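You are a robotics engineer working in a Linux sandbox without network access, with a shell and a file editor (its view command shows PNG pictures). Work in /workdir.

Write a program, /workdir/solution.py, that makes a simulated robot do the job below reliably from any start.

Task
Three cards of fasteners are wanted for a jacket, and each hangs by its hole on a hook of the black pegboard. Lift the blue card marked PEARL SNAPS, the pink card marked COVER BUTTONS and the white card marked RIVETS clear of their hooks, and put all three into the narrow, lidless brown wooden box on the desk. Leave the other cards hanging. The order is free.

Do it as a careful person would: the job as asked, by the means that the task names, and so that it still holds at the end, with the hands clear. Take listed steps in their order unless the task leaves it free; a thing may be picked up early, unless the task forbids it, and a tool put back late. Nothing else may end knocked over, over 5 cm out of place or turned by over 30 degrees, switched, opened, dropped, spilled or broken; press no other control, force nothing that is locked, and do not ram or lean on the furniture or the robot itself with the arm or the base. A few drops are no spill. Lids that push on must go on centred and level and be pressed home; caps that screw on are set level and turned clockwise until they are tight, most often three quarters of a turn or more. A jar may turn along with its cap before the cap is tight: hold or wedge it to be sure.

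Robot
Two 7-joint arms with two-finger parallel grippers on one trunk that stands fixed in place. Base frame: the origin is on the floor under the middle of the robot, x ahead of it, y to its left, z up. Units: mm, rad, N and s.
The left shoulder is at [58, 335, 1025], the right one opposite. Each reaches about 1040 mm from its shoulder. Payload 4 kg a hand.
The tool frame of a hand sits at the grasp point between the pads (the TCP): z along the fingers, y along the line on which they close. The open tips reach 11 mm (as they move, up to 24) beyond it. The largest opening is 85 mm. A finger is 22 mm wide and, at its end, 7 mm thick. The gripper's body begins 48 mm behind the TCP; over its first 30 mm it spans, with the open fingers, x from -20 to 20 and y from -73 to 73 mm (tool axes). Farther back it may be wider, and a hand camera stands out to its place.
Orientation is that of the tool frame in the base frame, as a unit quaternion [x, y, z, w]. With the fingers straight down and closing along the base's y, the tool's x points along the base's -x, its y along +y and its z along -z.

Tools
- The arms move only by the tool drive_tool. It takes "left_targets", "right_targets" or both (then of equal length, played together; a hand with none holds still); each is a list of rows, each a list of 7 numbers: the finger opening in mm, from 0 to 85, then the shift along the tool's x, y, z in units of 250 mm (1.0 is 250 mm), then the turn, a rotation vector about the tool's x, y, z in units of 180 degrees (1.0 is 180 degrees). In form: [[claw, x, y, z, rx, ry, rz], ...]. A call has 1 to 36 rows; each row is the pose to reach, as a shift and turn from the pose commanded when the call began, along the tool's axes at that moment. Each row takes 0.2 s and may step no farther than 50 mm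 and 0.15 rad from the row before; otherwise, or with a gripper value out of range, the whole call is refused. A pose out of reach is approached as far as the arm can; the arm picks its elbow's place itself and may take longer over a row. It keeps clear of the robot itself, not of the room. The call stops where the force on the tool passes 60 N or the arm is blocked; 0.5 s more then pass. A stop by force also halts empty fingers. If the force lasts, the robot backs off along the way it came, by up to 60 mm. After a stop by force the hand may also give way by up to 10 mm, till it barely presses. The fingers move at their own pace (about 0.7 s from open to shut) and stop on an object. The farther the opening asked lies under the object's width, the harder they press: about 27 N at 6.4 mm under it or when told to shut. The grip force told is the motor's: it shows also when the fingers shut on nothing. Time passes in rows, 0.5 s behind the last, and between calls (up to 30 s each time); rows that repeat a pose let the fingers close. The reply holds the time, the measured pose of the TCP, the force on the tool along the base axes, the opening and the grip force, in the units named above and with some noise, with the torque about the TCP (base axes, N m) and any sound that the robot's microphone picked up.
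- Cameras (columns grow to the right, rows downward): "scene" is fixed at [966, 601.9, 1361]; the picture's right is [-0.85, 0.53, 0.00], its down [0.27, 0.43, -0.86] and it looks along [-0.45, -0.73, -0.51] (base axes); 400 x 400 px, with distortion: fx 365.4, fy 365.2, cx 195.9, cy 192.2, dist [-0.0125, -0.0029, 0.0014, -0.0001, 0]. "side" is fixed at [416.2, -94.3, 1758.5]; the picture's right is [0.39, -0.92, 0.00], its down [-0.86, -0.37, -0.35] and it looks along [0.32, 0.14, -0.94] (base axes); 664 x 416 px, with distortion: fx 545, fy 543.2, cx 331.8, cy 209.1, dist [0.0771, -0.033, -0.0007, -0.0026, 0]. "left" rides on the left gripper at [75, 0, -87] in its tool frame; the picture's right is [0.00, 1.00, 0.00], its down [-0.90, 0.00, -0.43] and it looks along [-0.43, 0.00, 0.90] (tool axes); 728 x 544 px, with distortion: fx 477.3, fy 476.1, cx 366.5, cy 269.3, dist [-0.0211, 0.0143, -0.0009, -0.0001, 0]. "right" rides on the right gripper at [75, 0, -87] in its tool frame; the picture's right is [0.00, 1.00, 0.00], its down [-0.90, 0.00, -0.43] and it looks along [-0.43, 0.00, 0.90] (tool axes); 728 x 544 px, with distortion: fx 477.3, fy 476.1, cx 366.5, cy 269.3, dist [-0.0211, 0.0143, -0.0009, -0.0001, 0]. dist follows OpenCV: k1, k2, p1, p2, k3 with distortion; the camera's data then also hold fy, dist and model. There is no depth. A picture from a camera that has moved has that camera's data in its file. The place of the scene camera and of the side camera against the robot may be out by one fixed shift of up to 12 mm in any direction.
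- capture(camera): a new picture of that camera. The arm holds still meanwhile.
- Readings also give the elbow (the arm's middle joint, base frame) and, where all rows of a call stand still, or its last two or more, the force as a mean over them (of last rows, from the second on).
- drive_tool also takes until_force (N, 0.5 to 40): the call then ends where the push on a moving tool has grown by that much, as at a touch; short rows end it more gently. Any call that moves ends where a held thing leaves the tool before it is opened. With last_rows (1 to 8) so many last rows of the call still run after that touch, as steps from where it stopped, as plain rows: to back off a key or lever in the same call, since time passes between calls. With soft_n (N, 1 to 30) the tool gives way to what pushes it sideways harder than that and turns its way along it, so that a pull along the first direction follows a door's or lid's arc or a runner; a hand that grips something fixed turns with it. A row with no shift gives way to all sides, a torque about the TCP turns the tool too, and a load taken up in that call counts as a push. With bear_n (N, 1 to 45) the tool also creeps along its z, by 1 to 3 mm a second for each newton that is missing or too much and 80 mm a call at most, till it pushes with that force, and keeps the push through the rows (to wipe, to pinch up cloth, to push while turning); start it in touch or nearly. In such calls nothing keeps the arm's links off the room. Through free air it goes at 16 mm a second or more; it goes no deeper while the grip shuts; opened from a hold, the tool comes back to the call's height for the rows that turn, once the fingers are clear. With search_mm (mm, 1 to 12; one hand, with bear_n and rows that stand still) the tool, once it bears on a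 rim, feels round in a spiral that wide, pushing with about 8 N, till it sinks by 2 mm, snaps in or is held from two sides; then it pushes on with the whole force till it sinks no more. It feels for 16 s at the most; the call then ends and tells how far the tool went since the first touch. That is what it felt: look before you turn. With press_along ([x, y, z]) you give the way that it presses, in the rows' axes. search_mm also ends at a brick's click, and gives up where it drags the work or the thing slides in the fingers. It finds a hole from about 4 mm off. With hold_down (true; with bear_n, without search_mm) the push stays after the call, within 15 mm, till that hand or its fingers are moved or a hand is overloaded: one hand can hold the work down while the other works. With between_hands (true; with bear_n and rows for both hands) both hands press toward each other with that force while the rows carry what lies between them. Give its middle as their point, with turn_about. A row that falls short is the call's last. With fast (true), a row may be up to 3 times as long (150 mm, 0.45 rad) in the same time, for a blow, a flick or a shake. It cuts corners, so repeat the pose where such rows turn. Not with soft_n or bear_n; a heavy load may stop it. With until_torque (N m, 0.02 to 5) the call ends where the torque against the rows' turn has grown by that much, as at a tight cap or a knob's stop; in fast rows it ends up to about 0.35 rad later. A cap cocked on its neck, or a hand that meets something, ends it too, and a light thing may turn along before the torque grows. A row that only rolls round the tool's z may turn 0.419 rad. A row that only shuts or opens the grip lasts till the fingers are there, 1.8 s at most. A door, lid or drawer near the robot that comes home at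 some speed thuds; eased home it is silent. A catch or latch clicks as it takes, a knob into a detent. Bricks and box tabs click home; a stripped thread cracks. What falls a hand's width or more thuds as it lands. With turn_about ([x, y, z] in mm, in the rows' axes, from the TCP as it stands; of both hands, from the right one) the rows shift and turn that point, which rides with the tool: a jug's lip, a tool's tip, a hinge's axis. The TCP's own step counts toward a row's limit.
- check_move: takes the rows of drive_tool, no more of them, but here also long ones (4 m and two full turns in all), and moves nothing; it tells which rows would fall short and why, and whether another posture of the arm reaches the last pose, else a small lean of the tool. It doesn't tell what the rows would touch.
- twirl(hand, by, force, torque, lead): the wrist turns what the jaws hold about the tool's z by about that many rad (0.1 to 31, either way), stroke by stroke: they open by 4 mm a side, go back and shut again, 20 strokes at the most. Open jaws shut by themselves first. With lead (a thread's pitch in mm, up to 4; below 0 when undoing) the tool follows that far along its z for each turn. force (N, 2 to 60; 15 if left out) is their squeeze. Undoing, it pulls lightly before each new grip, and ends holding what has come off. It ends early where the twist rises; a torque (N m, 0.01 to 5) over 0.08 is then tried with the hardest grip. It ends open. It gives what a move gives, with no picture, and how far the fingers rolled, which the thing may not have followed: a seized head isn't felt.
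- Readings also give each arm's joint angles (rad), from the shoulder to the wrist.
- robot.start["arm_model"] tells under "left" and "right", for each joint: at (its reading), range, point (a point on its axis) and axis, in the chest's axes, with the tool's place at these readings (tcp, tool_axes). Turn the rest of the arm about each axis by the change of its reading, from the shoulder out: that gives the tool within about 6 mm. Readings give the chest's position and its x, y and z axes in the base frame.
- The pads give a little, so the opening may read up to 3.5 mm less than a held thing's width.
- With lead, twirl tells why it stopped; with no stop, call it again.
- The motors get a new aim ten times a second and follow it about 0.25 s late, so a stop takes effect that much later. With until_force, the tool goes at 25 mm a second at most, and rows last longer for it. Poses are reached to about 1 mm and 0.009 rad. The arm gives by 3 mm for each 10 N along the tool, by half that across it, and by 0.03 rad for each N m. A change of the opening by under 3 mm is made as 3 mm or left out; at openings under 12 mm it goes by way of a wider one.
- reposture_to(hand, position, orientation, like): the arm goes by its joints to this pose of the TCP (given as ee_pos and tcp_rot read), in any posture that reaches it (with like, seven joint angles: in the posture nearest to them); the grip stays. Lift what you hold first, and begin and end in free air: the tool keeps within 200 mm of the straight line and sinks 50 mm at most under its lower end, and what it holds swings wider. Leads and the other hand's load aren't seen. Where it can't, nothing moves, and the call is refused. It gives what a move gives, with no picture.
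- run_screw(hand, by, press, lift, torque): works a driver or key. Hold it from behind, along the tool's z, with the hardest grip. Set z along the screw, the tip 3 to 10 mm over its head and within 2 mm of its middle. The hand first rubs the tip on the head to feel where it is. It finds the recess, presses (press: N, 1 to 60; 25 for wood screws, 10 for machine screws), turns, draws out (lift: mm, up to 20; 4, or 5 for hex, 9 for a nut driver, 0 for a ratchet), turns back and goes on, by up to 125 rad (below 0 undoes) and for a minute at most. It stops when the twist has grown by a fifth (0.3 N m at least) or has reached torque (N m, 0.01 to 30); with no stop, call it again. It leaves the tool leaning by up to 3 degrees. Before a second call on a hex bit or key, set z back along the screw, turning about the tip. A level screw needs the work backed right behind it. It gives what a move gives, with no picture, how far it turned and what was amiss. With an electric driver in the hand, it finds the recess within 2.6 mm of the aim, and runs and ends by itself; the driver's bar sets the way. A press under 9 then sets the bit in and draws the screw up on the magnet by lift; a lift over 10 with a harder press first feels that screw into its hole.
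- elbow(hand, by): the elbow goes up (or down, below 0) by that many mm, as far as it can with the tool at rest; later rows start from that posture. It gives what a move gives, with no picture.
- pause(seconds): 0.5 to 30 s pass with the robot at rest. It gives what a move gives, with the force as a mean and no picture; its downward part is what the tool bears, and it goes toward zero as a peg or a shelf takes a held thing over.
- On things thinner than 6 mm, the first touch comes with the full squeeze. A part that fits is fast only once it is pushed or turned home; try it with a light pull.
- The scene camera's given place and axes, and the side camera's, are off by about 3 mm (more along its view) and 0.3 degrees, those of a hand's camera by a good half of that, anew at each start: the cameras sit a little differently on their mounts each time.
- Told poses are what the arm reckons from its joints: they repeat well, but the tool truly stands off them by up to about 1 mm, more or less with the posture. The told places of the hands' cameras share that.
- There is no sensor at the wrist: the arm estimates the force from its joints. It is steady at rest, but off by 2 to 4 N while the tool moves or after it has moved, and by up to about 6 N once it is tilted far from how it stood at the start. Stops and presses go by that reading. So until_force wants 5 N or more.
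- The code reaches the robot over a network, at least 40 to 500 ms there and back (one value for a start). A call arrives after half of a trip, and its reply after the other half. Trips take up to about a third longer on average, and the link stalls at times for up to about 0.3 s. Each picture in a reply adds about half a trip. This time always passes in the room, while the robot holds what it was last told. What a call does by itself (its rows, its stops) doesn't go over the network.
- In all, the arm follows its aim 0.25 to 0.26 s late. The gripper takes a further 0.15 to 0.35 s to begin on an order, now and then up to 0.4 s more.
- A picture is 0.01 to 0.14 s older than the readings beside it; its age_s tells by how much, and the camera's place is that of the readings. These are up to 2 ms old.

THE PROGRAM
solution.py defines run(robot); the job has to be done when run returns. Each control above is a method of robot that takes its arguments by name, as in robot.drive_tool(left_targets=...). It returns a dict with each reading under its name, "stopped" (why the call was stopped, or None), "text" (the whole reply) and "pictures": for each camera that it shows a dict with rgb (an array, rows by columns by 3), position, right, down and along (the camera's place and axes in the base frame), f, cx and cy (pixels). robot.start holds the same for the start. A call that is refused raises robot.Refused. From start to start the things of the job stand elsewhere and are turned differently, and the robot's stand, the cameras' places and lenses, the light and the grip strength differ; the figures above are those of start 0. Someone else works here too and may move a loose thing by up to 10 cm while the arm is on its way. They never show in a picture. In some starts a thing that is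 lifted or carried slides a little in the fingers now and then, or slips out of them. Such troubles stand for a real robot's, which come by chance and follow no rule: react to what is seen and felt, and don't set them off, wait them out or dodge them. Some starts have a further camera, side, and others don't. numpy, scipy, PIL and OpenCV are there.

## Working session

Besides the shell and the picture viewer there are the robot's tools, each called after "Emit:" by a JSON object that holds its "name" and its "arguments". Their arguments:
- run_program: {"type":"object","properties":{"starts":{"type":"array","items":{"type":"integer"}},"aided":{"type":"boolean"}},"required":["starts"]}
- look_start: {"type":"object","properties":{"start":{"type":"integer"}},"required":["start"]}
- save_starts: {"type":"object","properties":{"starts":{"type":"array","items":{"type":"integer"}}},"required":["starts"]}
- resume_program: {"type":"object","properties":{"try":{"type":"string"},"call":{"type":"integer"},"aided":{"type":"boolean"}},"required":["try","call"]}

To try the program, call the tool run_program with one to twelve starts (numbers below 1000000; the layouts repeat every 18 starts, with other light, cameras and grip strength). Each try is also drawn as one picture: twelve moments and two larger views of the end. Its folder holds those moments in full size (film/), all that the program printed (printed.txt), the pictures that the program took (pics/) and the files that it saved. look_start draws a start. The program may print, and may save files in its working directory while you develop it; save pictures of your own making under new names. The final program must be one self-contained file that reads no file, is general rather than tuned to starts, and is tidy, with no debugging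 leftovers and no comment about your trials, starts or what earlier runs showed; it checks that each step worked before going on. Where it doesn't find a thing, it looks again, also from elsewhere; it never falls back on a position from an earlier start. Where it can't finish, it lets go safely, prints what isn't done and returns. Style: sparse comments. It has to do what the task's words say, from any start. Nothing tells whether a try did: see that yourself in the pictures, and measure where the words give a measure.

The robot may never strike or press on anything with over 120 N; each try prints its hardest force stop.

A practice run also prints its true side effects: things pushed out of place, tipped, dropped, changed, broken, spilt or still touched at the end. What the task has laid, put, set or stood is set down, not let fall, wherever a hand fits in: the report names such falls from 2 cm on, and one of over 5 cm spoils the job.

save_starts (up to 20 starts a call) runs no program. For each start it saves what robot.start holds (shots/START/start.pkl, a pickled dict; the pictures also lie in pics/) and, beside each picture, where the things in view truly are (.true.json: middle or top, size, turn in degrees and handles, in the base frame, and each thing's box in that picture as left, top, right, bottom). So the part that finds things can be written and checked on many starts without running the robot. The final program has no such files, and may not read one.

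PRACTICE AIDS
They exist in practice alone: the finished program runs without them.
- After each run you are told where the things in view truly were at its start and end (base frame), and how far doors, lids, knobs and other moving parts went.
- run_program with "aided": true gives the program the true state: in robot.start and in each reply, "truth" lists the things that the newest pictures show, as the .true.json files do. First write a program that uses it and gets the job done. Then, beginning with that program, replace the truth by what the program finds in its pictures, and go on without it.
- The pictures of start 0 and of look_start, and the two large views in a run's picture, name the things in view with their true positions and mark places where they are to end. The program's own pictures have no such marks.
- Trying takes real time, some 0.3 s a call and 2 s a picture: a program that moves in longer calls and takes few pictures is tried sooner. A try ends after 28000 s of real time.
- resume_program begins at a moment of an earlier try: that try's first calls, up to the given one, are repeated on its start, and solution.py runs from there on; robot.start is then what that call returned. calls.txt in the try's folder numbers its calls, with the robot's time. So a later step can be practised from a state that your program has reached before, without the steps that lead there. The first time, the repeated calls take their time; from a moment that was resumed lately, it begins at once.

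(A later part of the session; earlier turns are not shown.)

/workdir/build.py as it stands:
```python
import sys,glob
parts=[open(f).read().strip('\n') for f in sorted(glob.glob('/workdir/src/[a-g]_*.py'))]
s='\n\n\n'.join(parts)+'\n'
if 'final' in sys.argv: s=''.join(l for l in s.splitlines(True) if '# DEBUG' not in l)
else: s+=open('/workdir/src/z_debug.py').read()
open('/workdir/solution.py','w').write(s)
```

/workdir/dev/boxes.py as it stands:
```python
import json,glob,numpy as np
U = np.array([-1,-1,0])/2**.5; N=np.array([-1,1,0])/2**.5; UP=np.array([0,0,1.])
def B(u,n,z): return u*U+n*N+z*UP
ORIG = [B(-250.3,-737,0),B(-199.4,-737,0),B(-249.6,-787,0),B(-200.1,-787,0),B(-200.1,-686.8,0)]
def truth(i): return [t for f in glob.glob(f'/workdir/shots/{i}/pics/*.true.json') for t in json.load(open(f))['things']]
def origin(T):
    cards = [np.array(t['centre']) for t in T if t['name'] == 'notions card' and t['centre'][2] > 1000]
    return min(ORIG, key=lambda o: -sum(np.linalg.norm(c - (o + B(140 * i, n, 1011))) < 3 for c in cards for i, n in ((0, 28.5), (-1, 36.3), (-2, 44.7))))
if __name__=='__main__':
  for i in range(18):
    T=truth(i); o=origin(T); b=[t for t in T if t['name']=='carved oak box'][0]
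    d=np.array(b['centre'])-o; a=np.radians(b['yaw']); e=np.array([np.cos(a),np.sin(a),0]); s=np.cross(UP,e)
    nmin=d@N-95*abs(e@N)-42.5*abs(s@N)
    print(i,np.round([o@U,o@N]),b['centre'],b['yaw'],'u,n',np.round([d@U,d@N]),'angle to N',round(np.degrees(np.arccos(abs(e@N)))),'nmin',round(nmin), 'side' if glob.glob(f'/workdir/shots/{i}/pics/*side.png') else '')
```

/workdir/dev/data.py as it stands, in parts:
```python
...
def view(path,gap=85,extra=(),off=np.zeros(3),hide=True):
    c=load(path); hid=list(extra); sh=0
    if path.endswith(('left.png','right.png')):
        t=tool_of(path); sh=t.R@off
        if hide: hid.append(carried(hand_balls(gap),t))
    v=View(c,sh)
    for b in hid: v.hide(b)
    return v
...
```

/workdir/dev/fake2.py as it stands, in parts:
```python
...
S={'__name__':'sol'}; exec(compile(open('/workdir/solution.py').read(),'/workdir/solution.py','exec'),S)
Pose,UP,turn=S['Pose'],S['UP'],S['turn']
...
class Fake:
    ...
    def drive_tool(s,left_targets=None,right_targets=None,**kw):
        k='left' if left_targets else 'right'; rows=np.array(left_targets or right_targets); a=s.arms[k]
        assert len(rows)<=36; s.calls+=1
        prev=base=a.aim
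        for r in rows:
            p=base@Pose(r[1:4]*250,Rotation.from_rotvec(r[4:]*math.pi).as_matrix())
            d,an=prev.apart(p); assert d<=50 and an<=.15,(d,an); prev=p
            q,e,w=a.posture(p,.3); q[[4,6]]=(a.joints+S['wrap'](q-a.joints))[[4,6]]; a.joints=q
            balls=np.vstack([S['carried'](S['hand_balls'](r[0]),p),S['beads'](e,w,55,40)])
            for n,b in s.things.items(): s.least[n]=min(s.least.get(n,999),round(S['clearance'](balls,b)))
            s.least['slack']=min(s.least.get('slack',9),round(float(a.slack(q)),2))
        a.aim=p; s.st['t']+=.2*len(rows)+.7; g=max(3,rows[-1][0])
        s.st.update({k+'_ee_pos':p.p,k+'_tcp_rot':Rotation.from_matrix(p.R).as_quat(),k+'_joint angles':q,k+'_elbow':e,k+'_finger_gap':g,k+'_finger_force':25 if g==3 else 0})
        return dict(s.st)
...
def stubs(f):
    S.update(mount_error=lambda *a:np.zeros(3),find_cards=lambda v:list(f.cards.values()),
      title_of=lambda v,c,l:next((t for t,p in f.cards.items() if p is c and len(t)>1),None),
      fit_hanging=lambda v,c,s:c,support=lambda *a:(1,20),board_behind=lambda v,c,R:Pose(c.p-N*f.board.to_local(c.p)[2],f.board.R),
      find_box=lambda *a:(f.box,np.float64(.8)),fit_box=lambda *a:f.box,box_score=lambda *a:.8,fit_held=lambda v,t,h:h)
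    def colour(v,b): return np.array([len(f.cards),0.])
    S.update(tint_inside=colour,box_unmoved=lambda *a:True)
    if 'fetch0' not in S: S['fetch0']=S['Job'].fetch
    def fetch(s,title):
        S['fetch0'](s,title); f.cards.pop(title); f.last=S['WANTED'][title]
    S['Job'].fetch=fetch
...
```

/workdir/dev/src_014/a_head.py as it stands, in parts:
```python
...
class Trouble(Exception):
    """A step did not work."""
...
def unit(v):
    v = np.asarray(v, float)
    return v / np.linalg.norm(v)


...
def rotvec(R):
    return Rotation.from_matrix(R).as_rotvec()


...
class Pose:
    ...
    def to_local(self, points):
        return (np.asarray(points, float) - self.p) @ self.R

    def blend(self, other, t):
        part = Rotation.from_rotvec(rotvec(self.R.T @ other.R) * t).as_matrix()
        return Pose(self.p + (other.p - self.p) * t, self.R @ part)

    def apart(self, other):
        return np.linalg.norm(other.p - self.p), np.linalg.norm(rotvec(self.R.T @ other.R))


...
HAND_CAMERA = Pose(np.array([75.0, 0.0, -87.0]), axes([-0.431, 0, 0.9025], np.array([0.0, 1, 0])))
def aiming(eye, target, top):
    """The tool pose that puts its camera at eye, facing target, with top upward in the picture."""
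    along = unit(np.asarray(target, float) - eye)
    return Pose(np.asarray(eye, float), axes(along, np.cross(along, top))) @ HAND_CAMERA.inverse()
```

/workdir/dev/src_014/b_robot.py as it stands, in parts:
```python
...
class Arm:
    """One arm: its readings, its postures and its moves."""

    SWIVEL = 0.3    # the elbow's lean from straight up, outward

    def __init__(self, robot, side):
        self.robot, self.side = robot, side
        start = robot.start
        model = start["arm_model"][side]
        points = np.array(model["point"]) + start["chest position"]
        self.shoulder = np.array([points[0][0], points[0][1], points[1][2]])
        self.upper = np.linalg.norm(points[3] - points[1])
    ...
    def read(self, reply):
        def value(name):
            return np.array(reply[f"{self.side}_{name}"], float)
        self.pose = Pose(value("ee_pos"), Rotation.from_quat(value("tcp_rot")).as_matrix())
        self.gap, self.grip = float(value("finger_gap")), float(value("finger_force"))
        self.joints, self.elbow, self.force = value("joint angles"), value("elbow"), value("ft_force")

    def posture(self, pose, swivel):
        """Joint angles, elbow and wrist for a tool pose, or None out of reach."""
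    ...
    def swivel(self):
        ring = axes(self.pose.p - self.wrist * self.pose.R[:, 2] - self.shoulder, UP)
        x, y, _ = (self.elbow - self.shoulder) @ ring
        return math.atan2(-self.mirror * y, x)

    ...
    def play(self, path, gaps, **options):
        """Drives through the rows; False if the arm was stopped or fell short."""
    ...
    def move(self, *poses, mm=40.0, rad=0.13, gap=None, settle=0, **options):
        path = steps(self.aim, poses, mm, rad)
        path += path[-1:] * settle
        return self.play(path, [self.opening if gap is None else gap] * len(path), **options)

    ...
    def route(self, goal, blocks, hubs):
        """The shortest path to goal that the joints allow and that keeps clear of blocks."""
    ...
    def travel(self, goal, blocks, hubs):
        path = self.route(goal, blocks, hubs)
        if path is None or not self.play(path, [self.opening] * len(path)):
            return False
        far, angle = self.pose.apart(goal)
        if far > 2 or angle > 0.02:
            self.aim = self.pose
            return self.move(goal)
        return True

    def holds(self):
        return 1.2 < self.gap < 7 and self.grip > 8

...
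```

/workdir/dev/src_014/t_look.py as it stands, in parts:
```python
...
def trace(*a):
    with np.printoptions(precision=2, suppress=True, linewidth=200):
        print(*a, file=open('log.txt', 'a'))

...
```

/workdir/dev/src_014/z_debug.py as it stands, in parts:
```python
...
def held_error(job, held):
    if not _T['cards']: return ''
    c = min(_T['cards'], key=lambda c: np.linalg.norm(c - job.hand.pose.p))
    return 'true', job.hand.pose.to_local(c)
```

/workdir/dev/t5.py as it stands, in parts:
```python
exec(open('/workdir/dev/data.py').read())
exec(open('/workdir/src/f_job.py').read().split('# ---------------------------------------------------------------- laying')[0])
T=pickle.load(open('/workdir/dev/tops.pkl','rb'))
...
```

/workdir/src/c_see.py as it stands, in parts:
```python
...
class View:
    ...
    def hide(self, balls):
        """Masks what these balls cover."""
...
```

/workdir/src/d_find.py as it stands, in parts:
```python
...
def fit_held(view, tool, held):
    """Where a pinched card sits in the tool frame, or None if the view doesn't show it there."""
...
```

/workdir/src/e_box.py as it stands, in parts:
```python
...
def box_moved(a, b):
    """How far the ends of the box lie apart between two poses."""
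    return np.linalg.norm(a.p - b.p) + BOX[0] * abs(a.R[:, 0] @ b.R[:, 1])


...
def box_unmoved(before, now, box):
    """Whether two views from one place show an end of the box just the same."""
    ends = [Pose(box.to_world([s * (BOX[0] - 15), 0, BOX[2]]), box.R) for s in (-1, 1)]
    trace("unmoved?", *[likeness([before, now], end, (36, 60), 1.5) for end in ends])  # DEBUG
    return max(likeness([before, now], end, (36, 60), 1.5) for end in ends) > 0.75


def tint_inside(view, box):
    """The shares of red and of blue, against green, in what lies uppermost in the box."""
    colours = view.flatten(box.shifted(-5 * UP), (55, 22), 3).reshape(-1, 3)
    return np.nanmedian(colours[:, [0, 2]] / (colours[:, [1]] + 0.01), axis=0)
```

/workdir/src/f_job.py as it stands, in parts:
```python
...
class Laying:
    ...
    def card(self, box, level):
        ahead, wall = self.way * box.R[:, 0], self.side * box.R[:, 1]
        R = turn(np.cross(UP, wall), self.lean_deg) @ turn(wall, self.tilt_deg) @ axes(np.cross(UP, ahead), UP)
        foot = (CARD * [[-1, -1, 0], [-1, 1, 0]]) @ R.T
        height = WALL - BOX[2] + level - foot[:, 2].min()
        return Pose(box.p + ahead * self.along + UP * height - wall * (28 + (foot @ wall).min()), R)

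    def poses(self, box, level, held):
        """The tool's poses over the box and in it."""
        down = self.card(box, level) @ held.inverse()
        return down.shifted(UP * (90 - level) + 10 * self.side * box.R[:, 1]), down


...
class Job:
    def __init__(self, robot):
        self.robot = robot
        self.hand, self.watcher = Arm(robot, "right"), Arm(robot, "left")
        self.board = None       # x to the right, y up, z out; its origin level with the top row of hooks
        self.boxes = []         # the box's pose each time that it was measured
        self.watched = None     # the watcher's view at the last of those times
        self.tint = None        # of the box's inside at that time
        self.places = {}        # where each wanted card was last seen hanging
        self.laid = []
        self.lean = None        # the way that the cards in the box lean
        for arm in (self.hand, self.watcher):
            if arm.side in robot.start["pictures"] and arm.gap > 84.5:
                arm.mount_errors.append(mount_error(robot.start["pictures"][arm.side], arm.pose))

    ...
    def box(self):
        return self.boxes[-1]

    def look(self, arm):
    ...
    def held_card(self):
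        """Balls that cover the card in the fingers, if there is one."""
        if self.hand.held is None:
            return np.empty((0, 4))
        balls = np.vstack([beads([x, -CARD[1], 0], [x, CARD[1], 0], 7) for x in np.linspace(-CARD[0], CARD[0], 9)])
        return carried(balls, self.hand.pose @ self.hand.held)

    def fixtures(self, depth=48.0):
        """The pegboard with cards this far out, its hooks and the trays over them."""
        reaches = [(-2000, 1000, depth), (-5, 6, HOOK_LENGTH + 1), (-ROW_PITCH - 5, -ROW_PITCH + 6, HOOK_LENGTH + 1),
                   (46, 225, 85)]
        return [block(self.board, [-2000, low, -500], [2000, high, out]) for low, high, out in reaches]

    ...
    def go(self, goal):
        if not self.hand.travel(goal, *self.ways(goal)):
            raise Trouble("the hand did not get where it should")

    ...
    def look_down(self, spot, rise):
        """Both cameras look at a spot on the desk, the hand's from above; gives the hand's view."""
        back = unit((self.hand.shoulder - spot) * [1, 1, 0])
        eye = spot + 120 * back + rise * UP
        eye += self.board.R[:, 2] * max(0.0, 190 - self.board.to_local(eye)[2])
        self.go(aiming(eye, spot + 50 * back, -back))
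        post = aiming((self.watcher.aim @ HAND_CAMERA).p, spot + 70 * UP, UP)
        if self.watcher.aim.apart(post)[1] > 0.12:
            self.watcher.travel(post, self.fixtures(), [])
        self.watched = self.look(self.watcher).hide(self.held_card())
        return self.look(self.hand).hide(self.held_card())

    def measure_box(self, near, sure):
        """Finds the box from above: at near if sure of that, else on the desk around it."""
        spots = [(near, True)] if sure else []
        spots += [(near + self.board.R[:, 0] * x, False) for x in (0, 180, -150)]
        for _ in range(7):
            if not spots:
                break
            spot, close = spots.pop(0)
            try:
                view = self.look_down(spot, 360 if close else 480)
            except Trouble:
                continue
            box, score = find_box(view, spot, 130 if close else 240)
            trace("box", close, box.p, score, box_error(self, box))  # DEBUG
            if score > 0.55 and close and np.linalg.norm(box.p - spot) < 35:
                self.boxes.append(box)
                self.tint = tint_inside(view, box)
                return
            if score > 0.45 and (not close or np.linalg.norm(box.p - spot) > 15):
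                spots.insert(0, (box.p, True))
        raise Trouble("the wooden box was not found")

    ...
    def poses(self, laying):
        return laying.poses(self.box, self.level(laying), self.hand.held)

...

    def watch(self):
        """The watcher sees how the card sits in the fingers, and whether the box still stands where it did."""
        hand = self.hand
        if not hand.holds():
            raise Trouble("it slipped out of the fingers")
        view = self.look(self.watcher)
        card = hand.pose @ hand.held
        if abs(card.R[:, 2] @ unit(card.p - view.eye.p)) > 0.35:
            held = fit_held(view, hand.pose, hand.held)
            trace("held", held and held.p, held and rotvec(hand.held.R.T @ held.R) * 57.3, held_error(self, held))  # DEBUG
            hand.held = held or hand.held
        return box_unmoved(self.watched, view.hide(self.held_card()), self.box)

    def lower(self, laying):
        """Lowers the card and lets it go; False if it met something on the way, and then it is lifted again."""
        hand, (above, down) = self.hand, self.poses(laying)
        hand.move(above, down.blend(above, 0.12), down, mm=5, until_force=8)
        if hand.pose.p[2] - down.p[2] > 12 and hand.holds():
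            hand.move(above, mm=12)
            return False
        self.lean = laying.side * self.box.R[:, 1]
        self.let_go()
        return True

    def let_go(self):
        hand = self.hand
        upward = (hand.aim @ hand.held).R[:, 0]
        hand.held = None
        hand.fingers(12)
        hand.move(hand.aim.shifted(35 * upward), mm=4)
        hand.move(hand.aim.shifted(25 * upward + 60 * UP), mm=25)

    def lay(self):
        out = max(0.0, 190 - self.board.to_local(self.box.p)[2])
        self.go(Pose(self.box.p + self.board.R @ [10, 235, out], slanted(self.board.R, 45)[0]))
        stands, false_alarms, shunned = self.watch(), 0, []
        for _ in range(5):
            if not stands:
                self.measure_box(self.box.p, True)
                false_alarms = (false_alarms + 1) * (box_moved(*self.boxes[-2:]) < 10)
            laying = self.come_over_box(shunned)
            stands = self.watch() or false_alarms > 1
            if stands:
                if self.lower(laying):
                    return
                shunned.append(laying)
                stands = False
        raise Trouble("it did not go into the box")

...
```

```bash
cd /workdir && python3 - <<'E'
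def sub(path,a,b):
    s=open(path).read(); assert s.count(a)==1,(path,a,s.count(a)); open(path,'w').write(s.replace(a,b))
sub('src/b_robot.py','''        path = self.route(goal, blocks, hubs)
        if path is None or not self.play(path, [self.opening] * len(path)):
            return False
''','''        """Goes to goal in short legs, and after each raises the elbow if it has swung outward."""
        path = self.route(goal, blocks, hubs)
        if path is None:
            return False
        for leg in np.array_split(path, math.ceil(len(path) / 8)):
            if not self.play(list(leg), [self.opening] * len(leg)):
                return False
            if blocks and self.swivel() > self.SWIVEL:
                self.read(self.robot.elbow(hand=self.side, by=100))
                trace("elbow", self.side, self.swivel(), self.pose.apart(self.aim))  # DEBUG
''')
sub('src/b_robot.py','SWIVEL = 0.3 ','SWIVEL = 0.25')
sub('src/f_job.py','''        """Both cameras look at a spot on the desk, the hand's from above; gives the hand's view."""
        back = unit((self.hand.shoulder - spot) * [1, 1, 0])
        eye = spot + 120 * back + rise * UP
        eye += self.board.R[:, 2] * max(0.0, 190 - self.board.to_local(eye)[2])
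        self.go(aiming(eye, spot + 50 * back, -back))
        post = aiming((self.watcher.aim @ HAND_CAMERA).p, spot + 70 * UP, UP)
        if self.watcher.aim.apart(post)[1] > 0.12:
            self.watcher.travel(post, self.fixtures(), [])
        self.watched = self.look(self.watcher).hide(self.held_card())
        return self.look(self.hand).hide(self.held_card())
''','''        """The watcher's view of a spot on the desk, and the hand's from above and past a held card."""
        out, back = self.board.R[:, 2], unit((self.hand.shoulder - spot) * [1, 1, 0])
        eye = spot + 120 * back + rise * UP
        eye += out * max(0.0, 190 - self.board.to_local(eye)[2])
        aside = np.cross(UP, back) * math.copysign(0 if self.hand.held is None else 120, np.cross(back, UP) @ out)
        self.go(aiming(eye, spot + 50 * back + aside, -back))
        post = aiming((self.watcher.aim @ HAND_CAMERA).p, spot + 70 * UP, UP)
        if self.watcher.aim.apart(post)[1] > 0.12:
            self.watcher.travel(post, [], [])
        return [self.look(arm).hide(self.held_card()) for arm in (self.watcher, self.hand)]
''')
sub('src/f_job.py','''                view = self.look_down(spot, 360 if close else 480)
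''','''                watched, view = self.look_down(spot, 360 if close else 480)
''')
sub('src/f_job.py','''                self.boxes.append(box)
                self.tint = tint_inside(view, box)
''','''                if not self.boxes or box_moved(box, self.box) > 15 or not box_unmoved(self.watched, watched, self.box):
                    self.boxes.append(box)
                self.watched, self.tint = watched, tint_inside(view, self.box)
''')
sub('src/f_job.py','''                self.measure_box(self.box.p, True)
                false_alarms = (false_alarms + 1) * (box_moved(*self.boxes[-2:]) < 10)
''','''                before = self.box
                self.measure_box(before.p, True)
                false_alarms = (false_alarms + 1) * (box_moved(before, self.box) < 10)
''')
sub('src/f_job.py','''        self.boxes = []         # the box's pose each time that it was measured
        self.watched = None     # the watcher's view at the last of those times
''','''        self.boxes = []         # the poses in which the box has stood
        self.watched = None     # the watcher's view when the box was last measured
''')
sub('src/f_job.py','''        self.lean = laying.side * self.box.R[:, 1]
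''','''        trace("down", box_unmoved(self.watched, self.look(self.watcher).hide(self.held_card()), self.box))  # DEBUG
        self.lean = laying.side * self.box.R[:, 1]
''')
sub('dev/fake2.py',"q,e,w=a.posture(p,.3)","q,e,w=a.posture(p,.24)")
sub('dev/fake2.py',"balls=np.vstack([S['carried'](S['hand_balls'](r[0]),p),S['beads'](e,w,55,40)])","balls=np.vstack([S['carried'](S['hand_balls'](r[0]),p),S['beads'](e,w,55,40)]); s.least['elb']=min(s.least.get('elb',999),round(S['clearance'](np.array([[*a.posture(p,.55)[1],70]]),s.things['tray'])))")
E
python3 build.py && (python3 dev/fake2.py q 0 1 2 3 4 5 6 7 8 > /tmp/a & python3 dev/fake2.py q 9 10 11 12 13 14 15 16 17 > /tmp/b; wait; cat /tmp/a /tmp/b | cut -c1-220)
```

```text
0  155 s 24 81 cpu 6 {'elb': 73, 'sew': 36, 'mach': 81, 'board': 8, 'tray': 9, 'nb': 7, 'slack': 0.16} [52, 46, 40] [(-1, -1, 20, 0, 0, 35)] ['All three cards are in the box.']
1  161 s 24 84 cpu 6 {'elb': 71, 'sew': 122, 'mach': 91, 'board': 8, 'tray': 9, 'nb': 7, 'slack': 0.14} [52, 46, 40] [(-1, -1, 20, 0, 0, 34)] ['All three cards are in the box.']
2  143 s 24 76 cpu 5 {'elb': 105, 'sew': 102, 'mach': 104, 'board': 8, 'tray': 9, 'nb': 7, 'slack': 0.16} [52, 46, 40] [(-1, 1, 20, 0, 0, 39)] ['All three cards are in the box.']
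3  153 s 24 80 cpu 6 {'elb': 102, 'sew': 63, 'mach': 104, 'board': 8, 'tray': 9, 'nb': 7, 'slack': 0.15} [52, 46, 40] [(-1, -1, 20, 0, 0, 35)] ['All three cards are in the box.']
4  161 s 24 83 cpu 6 {'elb': 71, 'sew': 100, 'mach': 71, 'board': 8, 'tray': 9, 'nb': 7, 'slack': 0.14} [52, 46, 40] [(1, 1, 20, 0, 0, 41)] ['All three cards are in the box.']
5  152 s 24 78 cpu 6 {'elb': 44, 'sew': 101, 'mach': 60, 'board': 8, 'tray': 9, 'nb': 7, 'slack': 0.08} [52, 46, 40] [(1, 1, 20, 0, 0, 36)] ['All three cards are in the box.']
6  156 s 24 81 cpu 6 {'elb': 73, 'sew': 111, 'mach': 91, 'board': 8, 'tray': 9, 'nb': 7, 'slack': 0.24} [52, 46, 40] [(1, 1, 20, 0, 0, 35)] ['All three cards are in the box.']
7  166 s 24 84 cpu 6 {'elb': 44, 'sew': 100, 'mach': 88, 'board': 8, 'tray': 9, 'nb': 7, 'slack': 0.08} [52, 46, 40] [(1, 1, 26, -7, 0, 58)] ['All three cards are in the box.']
8  157 s 24 81 cpu 6 {'elb': 71, 'sew': 25, 'mach': 91, 'board': 8, 'tray': 9, 'nb': 7, 'slack': 0.14} [52, 46, 40] [(1, 1, 20, 0, 0, 35)] ['All three cards are in the box.']
9  147 s 24 75 cpu 6 {'elb': 102, 'sew': 19, 'mach': 74, 'board': 8, 'tray': 9, 'nb': 7, 'slack': 0.15} [52, 46, 40] [(1, -1, 20, 0, 0, 39)] ['All three cards are in the box.']
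10  142 s 24 76 cpu 5 {'elb': 71, 'sew': 122, 'mach': 87, 'board': 8, 'tray': 9, 'nb': 7, 'slack': 0.14} [52, 46, 40] [(-1, 1, 32, 7, 0, 74)] ['All three cards are in the box.']
11  155 s 24 81 cpu 6 {'elb': 71, 'sew': 102, 'mach': 91, 'board': 8, 'tray': 9, 'nb': 7, 'slack': 0.14} [52, 46, 40] [(-1, -1, 20, 0, 0, 35)] ['All three cards are in the box.']
12  142 s 24 75 cpu 5 {'elb': 71, 'sew': 119, 'mach': 91, 'board': 8, 'tray': 9, 'nb': 7, 'slack': 0.14} [52, 46, 40] [(1, -1, 20, 0, 0, 36)] ['All three cards are in the box.']
13  144 s 24 76 cpu 5 {'elb': 105, 'sew': 81, 'mach': 99, 'board': 8, 'tray': 9, 'nb': 7, 'slack': 0.17} [52, 46, 40] [(-1, 1, 20, 0, 0, 33)] ['All three cards are in the box.']
14  162 s 24 84 cpu 6 {'elb': 102, 'sew': 64, 'mach': 96, 'board': 8, 'tray': 9, 'nb': 7, 'slack': 0.15} [52, 46, 40] [(-1, -1, 20, 0, 0, 34)] ['All three cards are in the box.']
15  144 s 24 75 cpu 5 {'elb': 71, 'sew': 121, 'mach': 91, 'board': 8, 'tray': 9, 'nb': 7, 'slack': 0.14} [52, 46, 40] [(1, -1, 20, 0, 0, 37)] ['All three cards are in the box.']
16  152 s 24 79 cpu 5 {'elb': 73, 'sew': 122, 'mach': 91, 'board': 8, 'tray': 9, 'nb': 7, 'slack': 0.24} [52, 46, 40] [(-1, -1, 20, 0, 0, 36)] ['All three cards are in the box.']
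17  160 s 24 81 cpu 6 {'elb': 44, 'sew': 99, 'mach': 88, 'board': 8, 'tray': 9, 'nb': 7, 'slack': 0.08} [52, 46, 40] [(1, 1, 20, 0, 0, 34)] ['All three cards are in the box.']
```

Emit:
{"name": "run_program", "arguments": {"starts": [44], "aided": true}}

```text
start 44: the program ran to its end; ended at 195 s after 107 calls; force stops 0; side effects: none; picture: runs/016_start44/film.png
truly, at the start (base frame, mm): notions card middle [642.0, -360.0, 1011.0], turned -135.0 degrees; carved oak box middle [654.0, 2.0, 793.0], turned 120.0 degrees; notions card middle [736.0, -255.0, 1011.0], turned -135.0 degrees; notions card middle [829.0, -150.0, 1012.0], turned -135.0 degrees; sewing machine handwheel middle [594.0, 282.0, 950.0], turned to 0.0 degrees (shut 0.0, open 360.0); sewing box lid middle [481.0, 255.0, 872.0], turned to -0.0 degrees (shut 0.0, open 100.0); paint bottle middle [641.0, -344.0, 1179.0], turned -118.0 degrees; paint bottle middle [672.0, -312.0, 1186.0], turned -131.0 degrees; paint bottle middle [581.0, -404.0, 1187.0], turned -125.0 degrees; paint bottle middle [704.0, -280.0, 1186.0], turned -143.0 degrees; paint bottle middle [736.0, -248.0, 1183.0], turned -139.0 degrees; paint bottle middle [549.0, -436.0, 1195.0], turned -131.0 degrees; notions card middle [532.0, -447.0, 1012.0], turned -135.0 degrees; sunflower sewing box middle [481.0, 255.0, 810.0], turned 135.0 degrees; paint bottle middle [768.0, -216.0, 1183.0], turned -122.0 degrees; paint bottle middle [517.0, -467.0, 1189.0], turned -124.0 degrees
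truly, at the end (base frame, mm): notions card middle [652.0, 5.0, 785.0], turned -150.0 degrees; carved oak box middle [654.0, 2.0, 793.0], turned 120.0 degrees; notions card middle [651.0, 7.0, 789.0], turned -150.0 degrees; notions card middle [651.0, 8.0, 792.0], turned -150.0 degrees; sewing machine handwheel middle [594.0, 282.0, 950.0], turned to 0.0 degrees (shut 0.0, open 360.0); paint bottle middle [736.0, -248.0, 1183.0], turned -139.0 degrees; paint bottle middle [768.0, -216.0, 1183.0], turned -122.0 degrees; paint bottle middle [704.0, -280.0, 1186.0], turned -143.0 degrees; paint bottle middle [672.0, -312.0, 1186.0], turned -131.0 degrees; paint bottle middle [800.0, -185.0, 1183.0], turned -154.0 degrees; sewing box lid middle [481.0, 255.0, 872.0], turned to -0.0 degrees (shut 0.0, open 100.0); paint bottle middle [641.0, -344.0, 1179.0], turned -118.0 degrees; sewing machine middle [739.0, 428.0, 898.0], turned -135.0 degrees; paint bottle middle [581.0, -404.0, 1187.0], turned -125.0 degrees; notions card middle [532.0, -447.0, 1012.0], turned -135.0 degrees; notions card middle [939.0, -63.0, 1011.0], turned -135.0 degrees
truly, parts that move: sewing machine handwheel turns from 0 (shut) to 360 (open) degrees: 0 at the start, 0 to 0 on the way, 0 at the end; sewing box lid turns from 0 (shut) to 100 (open) degrees: -0 at the start, -0 to -0 on the way, -0 at the end; sewing machine stitch dial turns from 0 (shut) to 120 (open) degrees: 0 at the start, 0 to 0 on the way, 0 at the end
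All three cards are in the box.
```

```bash
cd /workdir && python3 dev/sum.py 016; grep -E 'elbow|down|unmoved' runs/016_start44/log.txt | cut -c1-110 | tr -s ' ' | sed 's/np.float64//g'; grep -o 'right .* sw [-0-9.]*' runs/016_start44/log.txt | awk '{print $NF}' | tr '\n' ' '
```

```text
016_start44 guess 0.65 box [0.85, 0.84, 0.83, 0.78] boxerr [0.85 0.8  0.41] n0 [27.0, 34.5, 44.5] th [52, 46, 40] faces 3 noheld 0 heldrot 2.87 unm 0.93 tint [0.87, 0.55, 0.3] F 6 off 1.9 [] []
 10 unmoved? 0.98 0.98
 11 unmoved? 0.97 0.97
 11 unmoved? 0.96 0.95
 11 down True
 11 elbow right 0.14 ((0.7419144682095833), (0.004506705839421137))
 12 unmoved? 0.94 0.66
 15 unmoved? 0.97 0.97
 16 unmoved? 0.96 0.96
 16 unmoved? 0.93 0.88
 16 down True
 16 elbow right 0.14 ((0.737469219515296), (0.002380950506088761))
 17 unmoved? 0.97 0.94
 19 unmoved? 0.97 0.98
 19 elbow right 0.16 ((0.6292515990474987), (0.0016565256483935516))
 19 elbow right 0.29 ((0.870008150812477), (0.006093468058357165))
 20 unmoved? 0.98 0.97
 20 unmoved? 0.94 0.9
 20 down True
 21 unmoved? 0.96 0.78
0.27 0.17 0.11 0.05 0.05 0.02 0.02 0.03 0.02 -0.01 -0.02 0.02 0.08 0.08 0.07 0.06 0.16 0.16 0.14 0.06 -0.03 -0.08 -0.08 -0.08 -0.03 -0.03 0.11 0.26 0.14 0.10 0.12 0.12 0.09 0.14 0.12 0.16 0.19 0.19 0.17 0.16 0.20 0.22 0.20 0.13 0.05 0.01 0.01 0.01 0.04 0.05 0.17 0.26 0.14 0.12 0.14 0.12 0.14 0.14 0.11 0.12 0.17 0.18 0.17 0.15 0.16 0.49 0.39 0.32 0.32 0.32 0.29 0.29 0.06 -0.08 
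```

```bash
cd /workdir && python3 - <<'E'
def sub(path,a,b):
    s=open(path).read(); assert s.count(a)==1,(path,a,s.count(a)); open(path,'w').write(s.replace(a,b))
s=open('src/f_job.py').read()
a=s.index('    def watch(self):'); b=s.index('    def let_go')
s=s[:a]+'''    def box_stands(self, view):
        """Whether the watcher's view shows the box where it was, unless it has twice been wrong about that."""
        return self.false_alarms > 1 or box_unmoved(self.watched, view.hide(self.held_card()), self.box)

    def watch(self):
        """The watcher sees how the card sits in the fingers, and whether the box still stands where it did."""
        hand = self.hand
        if not hand.holds():
            raise Trouble("it slipped out of the fingers")
        view = self.look(self.watcher)
        card = hand.pose @ hand.held
        if abs(card.R[:, 2] @ unit(card.p - view.eye.p)) > 0.35:
            held = fit_held(view, hand.pose, hand.held)
            trace("held", held and held.p, held and rotvec(hand.held.R.T @ held.R) * 57.3, held_error(self, held))  # DEBUG
            hand.held = held or hand.held
        return self.box_stands(view)

    def lower(self, laying):
        """Lowers the card and lets it go; if it is stopped short or the box has moved, lifts it again."""
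        hand, (above, down) = self.hand, self.poses(laying)
        hand.move(above, down.blend(above, 0.12), down, mm=5, until_force=8)
        if hand.holds() and (hand.pose.p[2] - down.p[2] > 12 or not self.box_stands(self.look(self.watcher))):
            hand.move(above, mm=12)
            return False
        self.lean = laying.side * self.box.R[:, 1]
        self.let_go()
        return True

'''+s[b:]
open('src/f_job.py','w').write(s)
sub('src/f_job.py','''        stands, false_alarms, shunned = self.watch(), 0, []
''','''        self.false_alarms = 0
        stands, shunned = self.watch(), []
''')
sub('src/f_job.py','''                false_alarms = (false_alarms + 1) * (box_moved(before, self.box) < 10)
''','''                self.false_alarms = self.false_alarms + 1 if box_moved(before, self.box) < 10 else 0
''')
sub('src/f_job.py','self.watch() or false_alarms > 1','self.watch()')
sub('src/f_job.py','''        self.places = {}  ''','''        self.false_alarms = 0   # how often in a row the box, measured again, had not moved
        self.places = {}  ''')
E
python3 build.py && python3 dev/fake2.py q 7 | cut -c1-250
```

```text
7  166 s 24 84 cpu 6 {'elb': 44, 'sew': 100, 'mach': 88, 'board': 8, 'tray': 9, 'nb': 7, 'slack': 0.08} [52, 46, 40] [(1, 1, 26, -7, 0, 58)] ['All three cards are in the box.']
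```

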